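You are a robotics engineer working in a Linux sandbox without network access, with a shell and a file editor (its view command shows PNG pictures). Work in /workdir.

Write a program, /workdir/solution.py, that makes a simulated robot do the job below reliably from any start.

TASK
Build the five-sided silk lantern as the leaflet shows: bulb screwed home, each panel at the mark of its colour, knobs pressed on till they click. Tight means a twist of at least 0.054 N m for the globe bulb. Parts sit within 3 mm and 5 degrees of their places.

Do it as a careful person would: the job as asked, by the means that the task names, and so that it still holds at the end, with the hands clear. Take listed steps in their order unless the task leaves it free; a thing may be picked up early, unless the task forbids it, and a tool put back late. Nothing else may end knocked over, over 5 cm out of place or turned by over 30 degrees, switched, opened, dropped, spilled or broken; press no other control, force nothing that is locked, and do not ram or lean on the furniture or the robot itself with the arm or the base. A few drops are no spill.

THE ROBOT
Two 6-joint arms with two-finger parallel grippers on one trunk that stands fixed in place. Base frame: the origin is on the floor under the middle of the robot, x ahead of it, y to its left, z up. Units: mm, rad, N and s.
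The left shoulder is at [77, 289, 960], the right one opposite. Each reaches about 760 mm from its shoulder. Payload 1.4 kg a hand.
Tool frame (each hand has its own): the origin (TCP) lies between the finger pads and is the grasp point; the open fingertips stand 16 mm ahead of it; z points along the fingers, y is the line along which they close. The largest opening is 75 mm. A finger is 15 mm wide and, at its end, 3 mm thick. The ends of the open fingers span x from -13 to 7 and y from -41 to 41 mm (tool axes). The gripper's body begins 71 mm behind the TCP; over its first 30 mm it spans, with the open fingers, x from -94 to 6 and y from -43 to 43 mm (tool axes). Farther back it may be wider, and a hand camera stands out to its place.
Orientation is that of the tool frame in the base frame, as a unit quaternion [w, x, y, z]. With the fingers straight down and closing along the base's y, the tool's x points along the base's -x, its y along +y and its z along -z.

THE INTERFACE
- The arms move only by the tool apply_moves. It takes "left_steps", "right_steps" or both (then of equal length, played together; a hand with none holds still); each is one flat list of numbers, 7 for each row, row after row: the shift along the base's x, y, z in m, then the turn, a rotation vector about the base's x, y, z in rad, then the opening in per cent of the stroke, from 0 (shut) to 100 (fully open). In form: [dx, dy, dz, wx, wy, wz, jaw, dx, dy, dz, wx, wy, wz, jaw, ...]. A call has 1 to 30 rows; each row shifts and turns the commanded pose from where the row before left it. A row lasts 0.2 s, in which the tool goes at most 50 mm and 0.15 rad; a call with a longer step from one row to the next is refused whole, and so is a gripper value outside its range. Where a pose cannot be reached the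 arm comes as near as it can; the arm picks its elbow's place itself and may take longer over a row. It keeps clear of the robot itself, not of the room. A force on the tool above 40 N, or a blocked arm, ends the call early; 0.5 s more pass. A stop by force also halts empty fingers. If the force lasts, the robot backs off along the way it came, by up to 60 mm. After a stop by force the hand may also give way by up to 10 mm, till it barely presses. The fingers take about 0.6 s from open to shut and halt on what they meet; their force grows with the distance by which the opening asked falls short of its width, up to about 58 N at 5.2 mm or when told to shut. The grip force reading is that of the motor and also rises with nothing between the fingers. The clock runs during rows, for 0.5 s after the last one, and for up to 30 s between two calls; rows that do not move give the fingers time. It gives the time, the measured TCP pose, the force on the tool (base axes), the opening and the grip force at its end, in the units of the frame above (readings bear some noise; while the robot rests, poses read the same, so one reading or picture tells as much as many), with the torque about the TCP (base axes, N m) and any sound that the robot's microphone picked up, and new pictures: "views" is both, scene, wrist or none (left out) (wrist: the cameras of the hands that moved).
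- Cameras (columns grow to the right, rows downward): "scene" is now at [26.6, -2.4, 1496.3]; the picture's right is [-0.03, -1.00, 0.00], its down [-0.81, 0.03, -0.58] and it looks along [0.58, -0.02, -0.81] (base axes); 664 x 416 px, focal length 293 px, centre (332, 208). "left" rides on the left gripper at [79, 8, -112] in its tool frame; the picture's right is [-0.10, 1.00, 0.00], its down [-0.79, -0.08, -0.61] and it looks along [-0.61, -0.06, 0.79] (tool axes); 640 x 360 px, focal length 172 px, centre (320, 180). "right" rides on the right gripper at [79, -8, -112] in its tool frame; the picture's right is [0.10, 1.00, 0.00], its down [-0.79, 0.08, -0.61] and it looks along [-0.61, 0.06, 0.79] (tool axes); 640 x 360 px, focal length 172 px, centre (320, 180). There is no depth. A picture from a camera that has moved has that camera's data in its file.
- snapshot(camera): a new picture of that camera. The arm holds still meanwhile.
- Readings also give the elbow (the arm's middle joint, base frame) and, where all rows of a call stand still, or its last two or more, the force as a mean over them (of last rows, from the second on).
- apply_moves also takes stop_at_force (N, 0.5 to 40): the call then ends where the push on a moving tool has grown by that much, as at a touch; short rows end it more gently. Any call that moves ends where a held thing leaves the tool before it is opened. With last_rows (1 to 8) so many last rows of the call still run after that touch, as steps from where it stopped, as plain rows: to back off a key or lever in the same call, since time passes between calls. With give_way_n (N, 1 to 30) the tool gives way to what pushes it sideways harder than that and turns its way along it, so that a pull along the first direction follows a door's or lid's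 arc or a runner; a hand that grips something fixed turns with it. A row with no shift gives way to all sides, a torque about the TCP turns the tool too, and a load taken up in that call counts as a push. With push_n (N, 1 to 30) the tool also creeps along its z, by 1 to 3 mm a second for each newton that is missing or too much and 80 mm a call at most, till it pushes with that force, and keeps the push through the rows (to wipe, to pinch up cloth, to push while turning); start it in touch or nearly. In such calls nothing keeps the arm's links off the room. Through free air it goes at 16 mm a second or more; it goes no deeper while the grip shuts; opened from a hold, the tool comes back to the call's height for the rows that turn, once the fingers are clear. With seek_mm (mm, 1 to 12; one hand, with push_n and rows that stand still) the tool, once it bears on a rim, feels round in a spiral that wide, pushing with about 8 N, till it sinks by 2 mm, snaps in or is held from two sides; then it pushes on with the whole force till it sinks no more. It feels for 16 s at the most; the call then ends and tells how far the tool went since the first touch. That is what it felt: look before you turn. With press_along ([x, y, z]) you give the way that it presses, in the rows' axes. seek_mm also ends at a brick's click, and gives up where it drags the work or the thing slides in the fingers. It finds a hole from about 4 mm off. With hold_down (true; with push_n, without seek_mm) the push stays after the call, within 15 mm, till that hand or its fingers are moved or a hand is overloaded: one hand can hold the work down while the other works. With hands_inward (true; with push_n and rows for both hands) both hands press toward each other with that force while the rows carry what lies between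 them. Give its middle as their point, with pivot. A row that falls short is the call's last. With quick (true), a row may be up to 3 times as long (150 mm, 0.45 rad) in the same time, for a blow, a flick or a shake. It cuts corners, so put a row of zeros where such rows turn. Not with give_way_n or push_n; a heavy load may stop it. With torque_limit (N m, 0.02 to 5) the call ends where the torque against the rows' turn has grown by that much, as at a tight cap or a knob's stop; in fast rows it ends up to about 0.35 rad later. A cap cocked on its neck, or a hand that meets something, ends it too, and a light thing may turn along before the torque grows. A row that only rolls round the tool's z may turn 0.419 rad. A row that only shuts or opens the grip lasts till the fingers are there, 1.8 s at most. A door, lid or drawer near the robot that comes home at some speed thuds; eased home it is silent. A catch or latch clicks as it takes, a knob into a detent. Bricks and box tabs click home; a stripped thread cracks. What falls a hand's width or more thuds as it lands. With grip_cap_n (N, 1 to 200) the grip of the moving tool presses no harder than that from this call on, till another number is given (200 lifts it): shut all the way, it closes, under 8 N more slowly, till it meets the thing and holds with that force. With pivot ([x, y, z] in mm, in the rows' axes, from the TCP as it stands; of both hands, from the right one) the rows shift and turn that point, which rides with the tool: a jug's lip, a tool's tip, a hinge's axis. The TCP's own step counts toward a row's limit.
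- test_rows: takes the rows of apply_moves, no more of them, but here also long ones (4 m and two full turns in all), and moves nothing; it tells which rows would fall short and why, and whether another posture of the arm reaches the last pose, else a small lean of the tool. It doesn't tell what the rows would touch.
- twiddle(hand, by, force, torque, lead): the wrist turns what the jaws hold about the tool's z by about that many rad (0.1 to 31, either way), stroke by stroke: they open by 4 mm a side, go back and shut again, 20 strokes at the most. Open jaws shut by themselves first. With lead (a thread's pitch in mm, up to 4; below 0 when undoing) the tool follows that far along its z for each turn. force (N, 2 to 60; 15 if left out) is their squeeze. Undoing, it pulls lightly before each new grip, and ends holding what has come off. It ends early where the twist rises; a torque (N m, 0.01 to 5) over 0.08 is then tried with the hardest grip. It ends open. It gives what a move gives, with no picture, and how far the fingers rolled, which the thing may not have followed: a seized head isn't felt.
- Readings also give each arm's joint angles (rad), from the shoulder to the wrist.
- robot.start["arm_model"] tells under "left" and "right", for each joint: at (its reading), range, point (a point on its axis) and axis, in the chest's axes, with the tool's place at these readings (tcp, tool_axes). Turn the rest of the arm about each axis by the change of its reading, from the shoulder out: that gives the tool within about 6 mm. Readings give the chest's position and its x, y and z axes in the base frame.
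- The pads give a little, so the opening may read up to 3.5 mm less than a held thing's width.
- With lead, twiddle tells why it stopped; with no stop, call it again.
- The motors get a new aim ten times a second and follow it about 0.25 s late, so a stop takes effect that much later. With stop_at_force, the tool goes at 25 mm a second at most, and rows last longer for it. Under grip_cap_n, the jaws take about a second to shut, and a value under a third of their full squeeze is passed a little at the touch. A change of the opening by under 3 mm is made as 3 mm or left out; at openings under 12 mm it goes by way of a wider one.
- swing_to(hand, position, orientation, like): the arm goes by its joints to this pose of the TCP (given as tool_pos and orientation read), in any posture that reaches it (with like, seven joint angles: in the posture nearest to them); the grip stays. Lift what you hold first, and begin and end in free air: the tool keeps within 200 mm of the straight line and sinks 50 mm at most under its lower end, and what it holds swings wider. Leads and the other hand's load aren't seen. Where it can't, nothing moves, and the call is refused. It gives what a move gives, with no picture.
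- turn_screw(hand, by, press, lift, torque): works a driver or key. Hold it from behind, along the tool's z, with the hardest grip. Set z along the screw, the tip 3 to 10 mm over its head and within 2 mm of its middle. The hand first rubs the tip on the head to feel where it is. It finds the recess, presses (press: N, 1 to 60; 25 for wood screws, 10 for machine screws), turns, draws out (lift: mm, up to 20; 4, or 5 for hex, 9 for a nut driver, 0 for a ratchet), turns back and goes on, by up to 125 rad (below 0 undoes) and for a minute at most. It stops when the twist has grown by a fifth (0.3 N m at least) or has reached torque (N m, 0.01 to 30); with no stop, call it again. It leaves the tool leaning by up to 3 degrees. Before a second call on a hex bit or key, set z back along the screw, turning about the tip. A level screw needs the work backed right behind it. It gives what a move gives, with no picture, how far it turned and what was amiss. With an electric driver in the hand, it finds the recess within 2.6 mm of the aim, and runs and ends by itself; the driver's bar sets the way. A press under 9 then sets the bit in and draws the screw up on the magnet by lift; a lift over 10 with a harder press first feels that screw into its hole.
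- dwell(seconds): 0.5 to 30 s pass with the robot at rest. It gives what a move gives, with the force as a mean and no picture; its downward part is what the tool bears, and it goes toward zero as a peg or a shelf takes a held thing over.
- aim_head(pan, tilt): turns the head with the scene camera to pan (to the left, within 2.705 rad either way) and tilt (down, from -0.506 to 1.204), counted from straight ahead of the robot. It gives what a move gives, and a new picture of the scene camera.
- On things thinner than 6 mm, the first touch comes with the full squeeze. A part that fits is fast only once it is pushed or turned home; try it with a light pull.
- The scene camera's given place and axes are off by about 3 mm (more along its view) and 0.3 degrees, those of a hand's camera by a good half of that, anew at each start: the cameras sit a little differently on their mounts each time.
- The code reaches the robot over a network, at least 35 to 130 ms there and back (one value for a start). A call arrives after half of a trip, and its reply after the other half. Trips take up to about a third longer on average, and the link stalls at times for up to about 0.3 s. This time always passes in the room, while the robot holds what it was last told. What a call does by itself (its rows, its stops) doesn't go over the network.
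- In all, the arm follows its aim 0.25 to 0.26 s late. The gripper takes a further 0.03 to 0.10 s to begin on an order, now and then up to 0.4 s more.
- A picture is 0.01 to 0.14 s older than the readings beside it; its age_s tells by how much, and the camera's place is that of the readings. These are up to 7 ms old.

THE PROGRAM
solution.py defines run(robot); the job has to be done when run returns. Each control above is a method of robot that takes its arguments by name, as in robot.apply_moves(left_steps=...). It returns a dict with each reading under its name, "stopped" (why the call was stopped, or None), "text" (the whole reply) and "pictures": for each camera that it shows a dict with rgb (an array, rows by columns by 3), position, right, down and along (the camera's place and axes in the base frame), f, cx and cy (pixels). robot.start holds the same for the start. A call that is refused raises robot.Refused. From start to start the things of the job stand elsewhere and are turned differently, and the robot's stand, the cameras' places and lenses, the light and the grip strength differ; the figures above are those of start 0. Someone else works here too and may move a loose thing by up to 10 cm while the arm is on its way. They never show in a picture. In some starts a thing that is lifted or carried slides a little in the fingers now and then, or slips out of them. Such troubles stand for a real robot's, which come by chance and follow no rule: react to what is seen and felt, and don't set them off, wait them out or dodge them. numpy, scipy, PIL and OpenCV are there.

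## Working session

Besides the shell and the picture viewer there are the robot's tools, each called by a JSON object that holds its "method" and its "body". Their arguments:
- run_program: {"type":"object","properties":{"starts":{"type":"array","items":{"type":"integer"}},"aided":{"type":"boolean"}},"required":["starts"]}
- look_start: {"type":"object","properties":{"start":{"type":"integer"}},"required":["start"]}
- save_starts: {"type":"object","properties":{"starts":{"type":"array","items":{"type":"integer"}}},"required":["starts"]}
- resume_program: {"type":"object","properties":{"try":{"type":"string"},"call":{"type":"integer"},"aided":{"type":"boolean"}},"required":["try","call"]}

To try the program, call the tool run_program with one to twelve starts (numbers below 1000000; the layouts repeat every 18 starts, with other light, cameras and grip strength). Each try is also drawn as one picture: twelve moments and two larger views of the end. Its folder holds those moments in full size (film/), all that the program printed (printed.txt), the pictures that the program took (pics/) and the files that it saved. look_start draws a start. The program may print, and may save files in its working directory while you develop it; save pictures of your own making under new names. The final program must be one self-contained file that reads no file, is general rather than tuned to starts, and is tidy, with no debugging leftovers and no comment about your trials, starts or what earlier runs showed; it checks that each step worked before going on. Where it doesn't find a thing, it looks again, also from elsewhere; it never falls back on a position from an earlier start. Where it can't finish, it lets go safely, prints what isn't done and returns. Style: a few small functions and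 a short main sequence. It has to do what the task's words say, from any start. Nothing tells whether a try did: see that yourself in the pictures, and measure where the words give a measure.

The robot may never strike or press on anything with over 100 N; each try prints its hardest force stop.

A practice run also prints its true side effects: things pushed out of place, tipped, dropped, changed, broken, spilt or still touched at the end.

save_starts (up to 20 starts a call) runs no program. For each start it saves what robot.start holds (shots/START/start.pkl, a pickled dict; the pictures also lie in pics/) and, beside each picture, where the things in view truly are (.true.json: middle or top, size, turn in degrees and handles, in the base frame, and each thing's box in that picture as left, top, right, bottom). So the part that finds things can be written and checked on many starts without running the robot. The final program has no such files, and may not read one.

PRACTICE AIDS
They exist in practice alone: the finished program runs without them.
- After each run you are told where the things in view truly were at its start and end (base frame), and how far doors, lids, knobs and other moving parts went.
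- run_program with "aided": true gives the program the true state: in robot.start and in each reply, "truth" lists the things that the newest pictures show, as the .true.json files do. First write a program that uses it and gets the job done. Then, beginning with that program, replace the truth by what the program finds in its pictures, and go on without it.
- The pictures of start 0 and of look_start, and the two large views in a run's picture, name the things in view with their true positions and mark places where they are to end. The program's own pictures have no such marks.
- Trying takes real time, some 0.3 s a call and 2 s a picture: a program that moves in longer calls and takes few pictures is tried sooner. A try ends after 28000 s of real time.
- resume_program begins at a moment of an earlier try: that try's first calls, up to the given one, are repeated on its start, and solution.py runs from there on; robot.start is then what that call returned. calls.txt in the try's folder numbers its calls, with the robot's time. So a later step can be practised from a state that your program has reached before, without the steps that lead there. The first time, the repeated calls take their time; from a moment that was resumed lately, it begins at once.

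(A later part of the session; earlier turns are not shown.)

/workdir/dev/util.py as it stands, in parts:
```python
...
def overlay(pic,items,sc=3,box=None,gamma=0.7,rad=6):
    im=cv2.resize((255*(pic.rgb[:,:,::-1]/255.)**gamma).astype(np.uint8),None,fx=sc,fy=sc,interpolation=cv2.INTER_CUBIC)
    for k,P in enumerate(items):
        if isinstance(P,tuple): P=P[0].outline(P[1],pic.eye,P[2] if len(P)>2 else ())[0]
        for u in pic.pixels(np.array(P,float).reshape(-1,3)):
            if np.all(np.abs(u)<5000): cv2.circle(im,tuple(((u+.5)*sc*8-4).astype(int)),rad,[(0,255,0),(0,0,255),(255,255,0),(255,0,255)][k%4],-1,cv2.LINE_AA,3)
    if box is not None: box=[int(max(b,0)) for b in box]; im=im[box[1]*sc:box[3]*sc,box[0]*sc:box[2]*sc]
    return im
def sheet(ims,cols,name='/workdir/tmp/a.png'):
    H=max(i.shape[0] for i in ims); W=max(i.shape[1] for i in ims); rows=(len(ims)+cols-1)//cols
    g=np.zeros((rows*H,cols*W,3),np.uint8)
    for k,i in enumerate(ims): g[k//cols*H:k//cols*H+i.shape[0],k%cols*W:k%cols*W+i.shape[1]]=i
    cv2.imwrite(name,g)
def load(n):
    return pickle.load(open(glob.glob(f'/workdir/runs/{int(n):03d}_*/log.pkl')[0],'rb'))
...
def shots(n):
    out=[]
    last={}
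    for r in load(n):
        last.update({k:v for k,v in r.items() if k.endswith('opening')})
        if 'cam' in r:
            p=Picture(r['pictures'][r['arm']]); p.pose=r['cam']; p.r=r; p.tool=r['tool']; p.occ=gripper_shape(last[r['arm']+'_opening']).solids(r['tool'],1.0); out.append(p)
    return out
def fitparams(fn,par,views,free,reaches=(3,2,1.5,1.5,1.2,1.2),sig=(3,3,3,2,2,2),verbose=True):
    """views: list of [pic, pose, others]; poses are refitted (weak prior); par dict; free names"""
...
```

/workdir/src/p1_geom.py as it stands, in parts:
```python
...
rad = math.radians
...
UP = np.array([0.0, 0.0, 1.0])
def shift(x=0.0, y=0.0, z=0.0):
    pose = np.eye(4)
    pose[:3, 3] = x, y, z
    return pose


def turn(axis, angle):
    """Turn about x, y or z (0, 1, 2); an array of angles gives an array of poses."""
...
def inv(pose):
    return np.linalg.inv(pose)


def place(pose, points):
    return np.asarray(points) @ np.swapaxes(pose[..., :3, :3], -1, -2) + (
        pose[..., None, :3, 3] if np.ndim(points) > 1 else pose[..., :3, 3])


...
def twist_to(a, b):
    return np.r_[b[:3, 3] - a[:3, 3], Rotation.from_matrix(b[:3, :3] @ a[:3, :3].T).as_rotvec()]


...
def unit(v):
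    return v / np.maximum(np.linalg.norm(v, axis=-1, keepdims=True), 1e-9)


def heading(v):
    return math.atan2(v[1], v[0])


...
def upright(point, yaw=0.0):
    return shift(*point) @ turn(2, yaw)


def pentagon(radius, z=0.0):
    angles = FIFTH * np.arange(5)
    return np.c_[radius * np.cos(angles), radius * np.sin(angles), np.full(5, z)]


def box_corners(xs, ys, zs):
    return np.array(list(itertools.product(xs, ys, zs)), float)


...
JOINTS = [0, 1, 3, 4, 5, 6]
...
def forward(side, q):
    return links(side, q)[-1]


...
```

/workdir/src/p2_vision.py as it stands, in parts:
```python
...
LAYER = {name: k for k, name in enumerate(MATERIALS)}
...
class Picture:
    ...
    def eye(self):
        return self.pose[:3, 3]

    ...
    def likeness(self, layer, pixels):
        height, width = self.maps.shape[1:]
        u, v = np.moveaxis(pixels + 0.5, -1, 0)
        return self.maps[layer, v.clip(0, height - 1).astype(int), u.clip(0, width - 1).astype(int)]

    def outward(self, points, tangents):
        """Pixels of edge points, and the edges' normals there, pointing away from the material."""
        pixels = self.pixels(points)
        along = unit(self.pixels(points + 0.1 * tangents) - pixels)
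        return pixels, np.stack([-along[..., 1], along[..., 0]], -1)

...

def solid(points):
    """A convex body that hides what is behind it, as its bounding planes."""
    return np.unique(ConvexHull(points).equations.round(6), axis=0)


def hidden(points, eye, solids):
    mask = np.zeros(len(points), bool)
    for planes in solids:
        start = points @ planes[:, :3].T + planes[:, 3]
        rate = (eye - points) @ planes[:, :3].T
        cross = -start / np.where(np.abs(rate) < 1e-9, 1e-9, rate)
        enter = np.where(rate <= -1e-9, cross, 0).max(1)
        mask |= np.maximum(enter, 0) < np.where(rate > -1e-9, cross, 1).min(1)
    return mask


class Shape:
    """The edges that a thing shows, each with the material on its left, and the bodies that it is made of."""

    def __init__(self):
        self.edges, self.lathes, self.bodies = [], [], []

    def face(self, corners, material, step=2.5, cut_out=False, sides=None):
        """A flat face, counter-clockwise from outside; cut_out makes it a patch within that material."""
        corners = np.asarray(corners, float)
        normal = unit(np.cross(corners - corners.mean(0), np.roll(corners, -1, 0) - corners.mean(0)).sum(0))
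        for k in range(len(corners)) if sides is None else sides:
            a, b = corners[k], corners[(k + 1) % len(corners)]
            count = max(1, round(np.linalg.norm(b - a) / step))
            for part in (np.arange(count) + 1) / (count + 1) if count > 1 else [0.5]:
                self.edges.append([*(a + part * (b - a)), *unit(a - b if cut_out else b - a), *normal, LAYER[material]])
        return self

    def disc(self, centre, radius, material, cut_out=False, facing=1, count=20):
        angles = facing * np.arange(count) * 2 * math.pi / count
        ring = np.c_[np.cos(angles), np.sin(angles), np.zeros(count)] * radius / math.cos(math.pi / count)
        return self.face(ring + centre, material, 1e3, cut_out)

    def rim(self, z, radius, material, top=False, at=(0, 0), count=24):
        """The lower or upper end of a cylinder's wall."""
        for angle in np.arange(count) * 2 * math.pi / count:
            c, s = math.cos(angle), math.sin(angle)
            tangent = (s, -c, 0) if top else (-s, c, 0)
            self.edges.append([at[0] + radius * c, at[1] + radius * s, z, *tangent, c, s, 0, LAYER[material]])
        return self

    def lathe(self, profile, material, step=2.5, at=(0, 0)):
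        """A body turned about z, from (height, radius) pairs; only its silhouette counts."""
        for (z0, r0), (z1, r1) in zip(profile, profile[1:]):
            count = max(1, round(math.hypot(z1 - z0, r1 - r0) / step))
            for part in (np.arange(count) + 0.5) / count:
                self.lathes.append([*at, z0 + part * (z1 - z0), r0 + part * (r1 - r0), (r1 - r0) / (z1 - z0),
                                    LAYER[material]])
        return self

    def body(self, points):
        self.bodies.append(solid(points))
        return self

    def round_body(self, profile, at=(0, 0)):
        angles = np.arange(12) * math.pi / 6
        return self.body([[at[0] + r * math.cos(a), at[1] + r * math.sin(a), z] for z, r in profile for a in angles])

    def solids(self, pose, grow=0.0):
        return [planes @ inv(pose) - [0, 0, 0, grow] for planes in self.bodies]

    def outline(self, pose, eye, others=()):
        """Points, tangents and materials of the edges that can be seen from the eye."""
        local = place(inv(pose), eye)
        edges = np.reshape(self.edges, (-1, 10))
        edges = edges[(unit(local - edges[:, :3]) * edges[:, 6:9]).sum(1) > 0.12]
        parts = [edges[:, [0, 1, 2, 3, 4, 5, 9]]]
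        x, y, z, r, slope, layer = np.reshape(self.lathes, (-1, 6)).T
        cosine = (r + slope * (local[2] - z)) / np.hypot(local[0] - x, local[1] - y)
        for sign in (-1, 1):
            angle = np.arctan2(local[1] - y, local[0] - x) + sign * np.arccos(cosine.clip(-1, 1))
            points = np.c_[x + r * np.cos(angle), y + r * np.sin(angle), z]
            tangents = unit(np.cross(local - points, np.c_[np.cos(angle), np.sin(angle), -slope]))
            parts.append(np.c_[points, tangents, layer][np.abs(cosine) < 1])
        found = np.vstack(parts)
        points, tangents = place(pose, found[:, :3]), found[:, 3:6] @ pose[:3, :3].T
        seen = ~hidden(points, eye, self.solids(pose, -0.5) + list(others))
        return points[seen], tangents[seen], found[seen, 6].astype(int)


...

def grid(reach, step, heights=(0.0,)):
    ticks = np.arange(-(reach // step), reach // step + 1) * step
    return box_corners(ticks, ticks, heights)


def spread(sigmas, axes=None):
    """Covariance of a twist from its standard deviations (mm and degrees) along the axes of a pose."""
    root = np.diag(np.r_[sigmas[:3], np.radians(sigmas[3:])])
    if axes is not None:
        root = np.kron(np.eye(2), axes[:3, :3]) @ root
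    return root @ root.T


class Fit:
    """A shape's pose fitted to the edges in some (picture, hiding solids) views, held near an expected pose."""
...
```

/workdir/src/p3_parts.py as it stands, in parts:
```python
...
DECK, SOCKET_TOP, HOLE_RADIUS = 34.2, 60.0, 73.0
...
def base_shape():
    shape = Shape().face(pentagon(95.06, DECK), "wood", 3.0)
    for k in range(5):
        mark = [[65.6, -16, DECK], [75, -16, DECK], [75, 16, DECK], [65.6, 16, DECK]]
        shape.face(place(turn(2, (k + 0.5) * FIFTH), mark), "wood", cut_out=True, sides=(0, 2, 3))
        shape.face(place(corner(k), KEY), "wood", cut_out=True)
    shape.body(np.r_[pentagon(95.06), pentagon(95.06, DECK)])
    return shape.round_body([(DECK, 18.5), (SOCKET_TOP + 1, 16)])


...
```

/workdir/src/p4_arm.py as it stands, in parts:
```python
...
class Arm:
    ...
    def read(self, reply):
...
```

View /workdir/tmp/a.png

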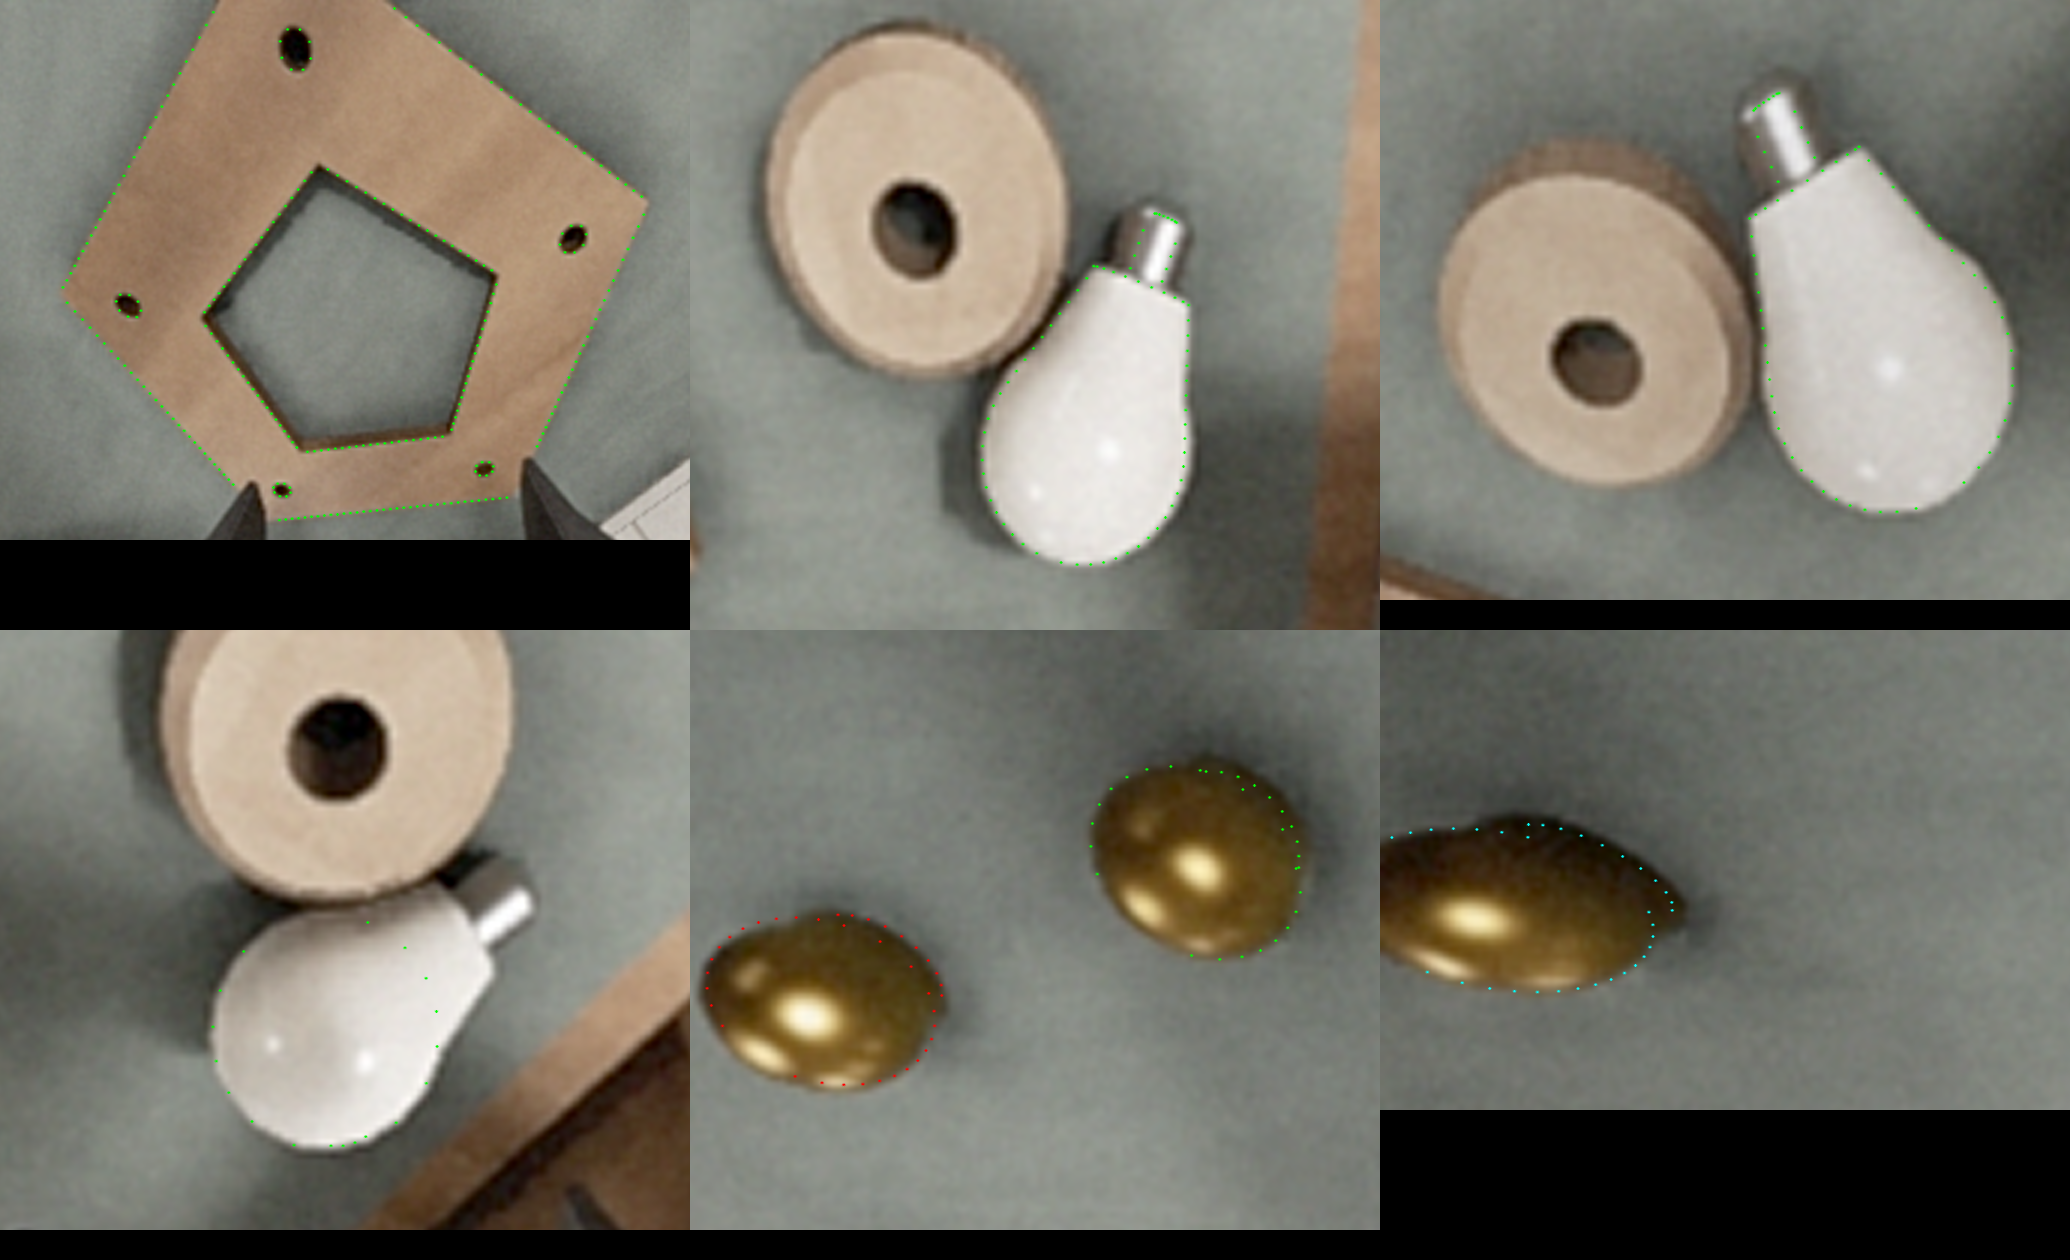

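```bash
cd /workdir
python - <<'E'
s=open('src/p2_vision.py').read()
a=s.index("class Shape:"); b=s.index("def grid(")
s=s[:a]+'''class Shape:
    """The edges that a thing shows, each with its material on the left, and the convex bodies that it is made of.

    A plain thing is of one material throughout, so that only its silhouette shows."""

    def __init__(self, plain=False):
        self.plain, self.edges, self.cones, self.balls, self.bodies, self.corners = plain, [], [], [], [], []

    def face(self, corners, material, step=3.0, cut_out=False, sides=None):
        """A flat face, counter-clockwise from outside; cut_out makes it a patch within that material."""
        corners = np.asarray(corners, float)
        normal = unit(np.cross(corners - corners.mean(0), np.roll(corners, -1, 0) - corners.mean(0)).sum(0))
        for k in range(len(corners)) if sides is None else sides:
            a, b = corners[k], corners[(k + 1) % len(corners)]
            for part in np.linspace(0, 1, max(1, round(np.linalg.norm(b - a) / step)) + 2)[1:-1]:
                self.edges.append([*(a + part * (b - a)), *unit(a - b if cut_out else b - a), *normal, LAYER[material]])
        return self

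    def prism(self, outline, height, material, step=3.0):
        low, high = np.asarray(outline, float), np.asarray(outline) + height * UP
        for k in range(len(low)):
            self.face([low[k - 1], low[k], high[k], high[k - 1]], material, step)
        return self.face(high, material, step).face(low[::-1], material, step).body(np.r_[low, high])

    def rim(self, z, radius, material, count=24):
        """The lower end of a cylinder's wall."""
        for x, y, _ in polygon(count, 1.0):
            self.edges.append([radius * x, radius * y, z, -y, x, 0, x, y, 0, LAYER[material]])
        return self

    def cone(self, low, high, material, step=3.0):
        """A wall turned about z, between two (height, radius) pairs."""
        slope = (high[1] - low[1]) / (high[0] - low[0])
        for z, r in np.linspace(low, high, round((high[0] - low[0]) / step) + 3)[1:-1]:
            self.cones.append([z, r, slope, LAYER[material]])
        return self.turned(low, high)

    def ball(self, z, radius, material):
        self.balls.append((z * UP, radius, LAYER[material]))
        return self.turned(*[(z + radius * math.sin(a), radius * math.cos(a)) for a in np.linspace(-1.3, 1.3, 5)])

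    def turned(self, *profile):
        return self.body(np.vstack([polygon(10, r, z) for z, r in profile]))

    def body(self, corners):
        self.bodies.append(np.unique(ConvexHull(corners).equations.round(5), axis=0))
        self.corners.extend(corners)
        return self

    def solids(self, pose, grow=0.0):
        """The bodies, each as its bounding planes."""
        back = inv(pose)
        return [planes @ back - [0, 0, 0, grow] for planes in self.bodies]

    def outline(self, pose, eye, others=()):
        """Points, tangents and materials of the edges that can be seen from the eye."""
        local = place(inv(pose), eye)
        edges = np.reshape(self.edges, (-1, 10))
        facing = (unit(local - edges[:, :3]) * edges[:, 6:9]).sum(1) > (0.0 if self.plain else 0.1)
        parts = [edges[facing][:, [0, 1, 2, 3, 4, 5, 9]]]
        z, r, slope, layer = np.reshape(self.cones, (-1, 4)).T
        cosine = (r + slope * (local[2] - z)) / math.hypot(*local[:2])
        for angle in heading(local) + np.arccos(cosine.clip(-1, 1)) * [[-1], [1]]:
            normals = np.c_[np.cos(angle), np.sin(angle), -slope]
            points = np.c_[r[:, None] * normals[:, :2], z]
            parts.append(np.c_[points, unit(np.cross(local - points, normals)), layer][np.abs(cosine) < 1])
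        for centre, radius, layer in self.balls:
            sine = min(radius / np.linalg.norm(local - centre), 1.0)
            normals = polygon(40, math.sqrt(1 - sine ** 2), sine) @ along(local - centre)[:3, :3].T
            points = centre + radius * normals
            parts.append(np.c_[points, unit(np.cross(local - points, normals)), np.full(40, layer)])
        found = np.vstack(parts)
        points, tangents = place(pose, found[:, :3]), found[:, 3:6] @ pose[:3, :3].T
        behind = points + 200 * self.plain * unit(points - eye)
        seen = ~hidden(behind, eye, self.solids(pose, -0.2)) & ~hidden(points, eye, others)
        return points[seen], tangents[seen], found[seen, 6].astype(int)


def search(picture, shape, poses, offsets, others=(), gap=2.0, most=120):
    """The best of the given poses, each tried at every offset, by how well its outline parts the materials."""
    outlines = [shape.outline(pose, picture.eye, others) for pose in poses]
    longest = max(8, *(len(outline[0]) for outline in outlines))
    best = (-1.0, poses[0])
    for pose, outline in zip(poses, outlines):
        stride = longest // most + 1
        points, tangents, layers = (values[::stride] for values in outline)
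        pixels, normals = picture.outward(points + offsets[:, None], tangents)
        scores = (picture.likeness(layers, pixels - gap * normals)
                  - picture.likeness(layers, pixels + gap * normals)).sum(1) * stride / longest
        if scores.max() > best[0]:
            best = scores.max(), shift(*offsets[scores.argmax()]) @ pose
    return best


'''+s[b:]
a=s.index("def solid(points)"); b=s.index("def hidden(")
s=s[:a]+s[b:]
s=s.replace('''def hidden(points, eye, solids):
''','''def hidden(points, eye, solids):
    """Which points have a convex solid between them and the eye."""
''')
open('src/p2_vision.py','w').write(s)
s=open('src/p1_geom.py').read()
a=s.index("def pentagon"); b=s.index("def box_corners")
s=s[:a]+'''def along(direction):
    """A turn that takes z to the direction by the shortest way."""
    azimuth = heading(direction)
    return turn(2, azimuth) @ turn(1, math.atan2(math.hypot(*direction[:2]), direction[2])) @ turn(2, -azimuth)


def polygon(count, radius, z=0.0):
    angles = 2 * math.pi * np.arange(count) / count
    return np.c_[radius * np.cos(angles), radius * np.sin(angles), np.full(count, z)]


def rectangle(xs, ys, z=0.0):
    return np.array([[xs[0], ys[0], z], [xs[1], ys[0], z], [xs[1], ys[1], z], [xs[0], ys[1], z]], float)


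'''+s[b:]
open('src/p1_geom.py','w').write(s)
s=open('src/p3_parts.py').read().replace("pentagon(","polygon(5, ").replace("round_body([(DECK, 18.5), (SOCKET_TOP + 1, 16)])","turned((DECK, 18.5), (SOCKET_TOP + 1, 16))")
open('src/p3_parts.py','w').write(s)
E
cd dev; cat > a19.py <<'E'
from util import *
S=shots(8); L=load(8); D=[1,1,1,57.3,57.3,57.3]
held=inv(S[5].tool)@upright((456,-280,758),rad(-8+180))
# right tool pose at each show picture
offs=[n for r in L for n in r.get('notes',[]) if n[1]=='right'][-1][3]
RT=[];last=None
for r in L:
    if 'right_joint angles' in r: last=r
    if r.get('tag','').startswith('show'): RT.append(forward(-1,np.array(last['right_joint angles'])[JOINTS]+offs[:6]))
def post(r=11.3,b=-5.4,hw=5.9,h1=1.,tip=7.5,tl=12,gw=2.6,ga=126):
    s=Shape().cone((1,r),(45,r),'walnut',2).rim(0,r,'walnut',36)
    K=np.array([[b,-hw,-tl],[h1,-hw,-tl],[tip,0,-tl],[h1,hw,-tl],[b,hw,-tl]])
    t=Shape(True).prism(K,tl,'wood',1.5); s.t=t
    for sg in (-1,1):
        x=math.sqrt(r*r-gw*gw); s.face(place(turn(2,sg*rad(ga)),[[x,-gw,0],[x,gw,0],[x,gw,45],[x,-gw,45]]),'walnut',2,cut_out=True,sides=(1,3))
    t.edges=[e for e in t.edges if abs(e[5])>.9]
    o=s.outline; s.outline=lambda P,e,oth=():tuple(np.concatenate(x) for x in zip(o(P,e,oth),t.outline(P,e,oth)))
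    return s
views=[]
for p,T in zip(S[7:],RT):
    P=T@held; sc,Q=search(p,post(),[P],grid(14,1,np.arange(-12,12.1,2))); f=Fit([(p,[])],post(),Q,spread([3,3,3,1,1,2],P)); views.append([p,f.pose,[]]); print(sc,f.share,twist_to(P,f.pose)*D)
par=dict(r=11.3,b=-5.4,hw=5.9,h1=1.,tip=7.5,tl=12,gw=2.6,ga=126)
par=fitparams(post,par,views,['b','hw','h1','tip','gw'],sig=(3,3,3,1,1,1))
sheet([overlay(v[0],[(post(**par),v[1])],8,b,rad=10) for v,b in zip(views,((220,115,335,205),)*4)],2)
E
python a19.py
```

```text
0.6156029 0.8347107438016529 [ 1.39  0.16  5.82  0.32  0.58 -1.5 ]
0.49738687 0.7818181818181819 [ 1.   -0.31  2.83  0.28  0.11 -0.88]
0.7283979 0.8099173553719008 [-0.   -0.25  0.48  0.5   1.71 -1.01]
0.425349 0.6115702479338843 [-1.88  0.91  0.7   0.37  2.71 -1.11]
{'b': (-4.99, 0.1), 'hw': (6.03, 0.08), 'h1': (1.06, 0.19), 'tip': (7.96, 0.09), 'gw': (2.54, 0.02)} 428 528 0.23
```

View /workdir/tmp/a.png

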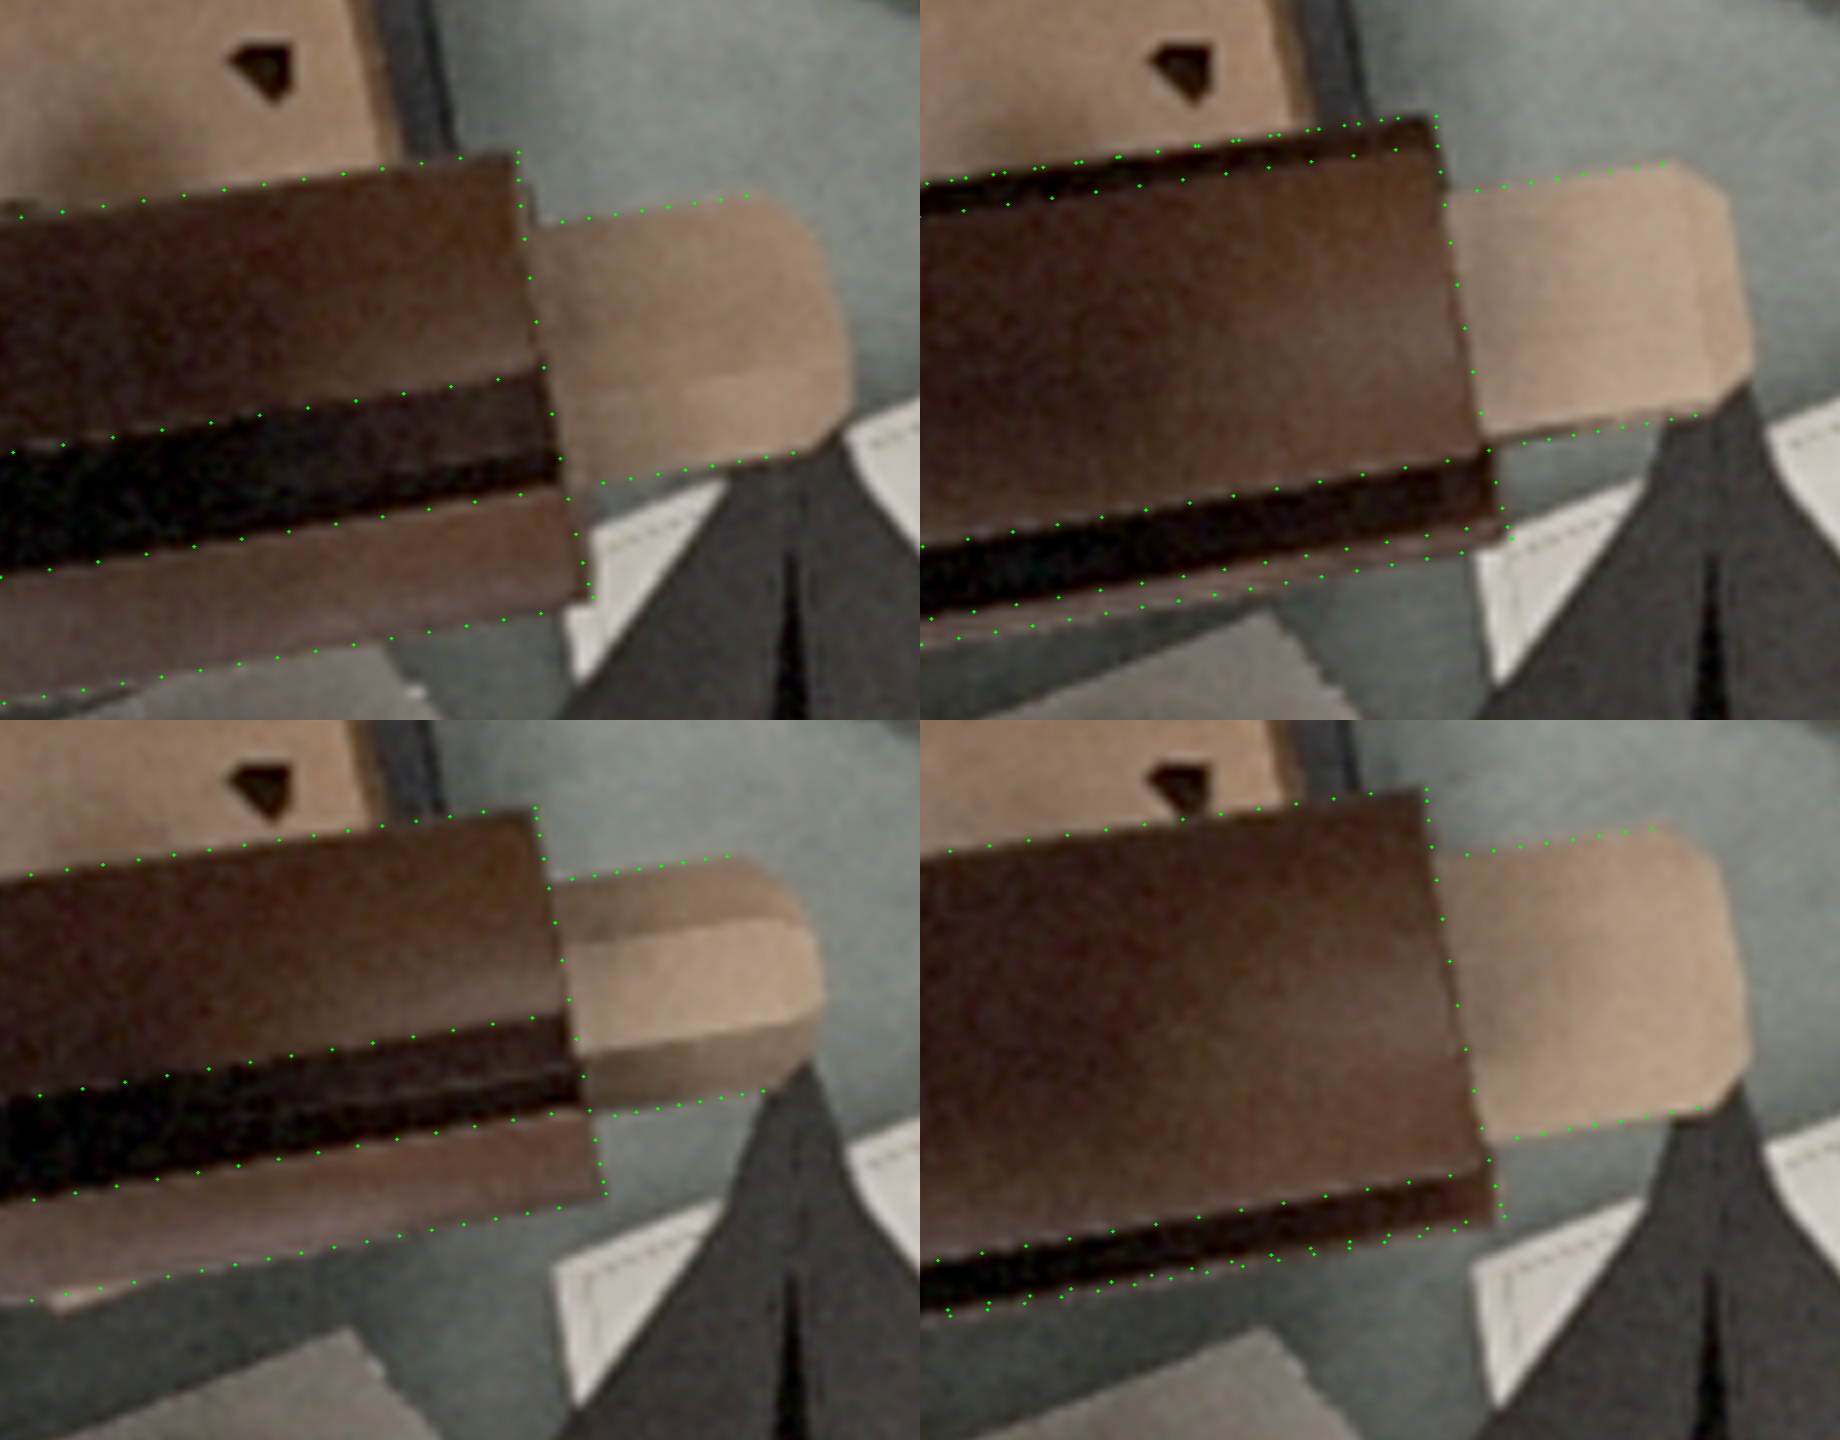

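```bash
cd /workdir; ls; ls dev src runs
```

```text
dev
pics
runs
shots
solution.py
src
start0
tmp
dev:
a1.py
a10.py
a11.py
a12.py
a13.py
a14.py
a15.py
a16.py
a17.py
a18.py
a19.py
a2.py
a3.py
a4.py
a5.py
a6.py
a7.py
a8.py
a9.py
e1.py
e2.py
e3.py
e4.py
e5.py
e6.py
k2.py
kin.py
lib0.py
mk.sh
mont.py
pics.py
util.py
vis0.py
x0.py

runs:
002_start1
003_start1
004_start1
005_start1
006_start1
007_start1
008_start1
009_start1
010_start1

src:
p1_geom.py
p2_vision.py
p3_parts.py
p4_arm.py
```

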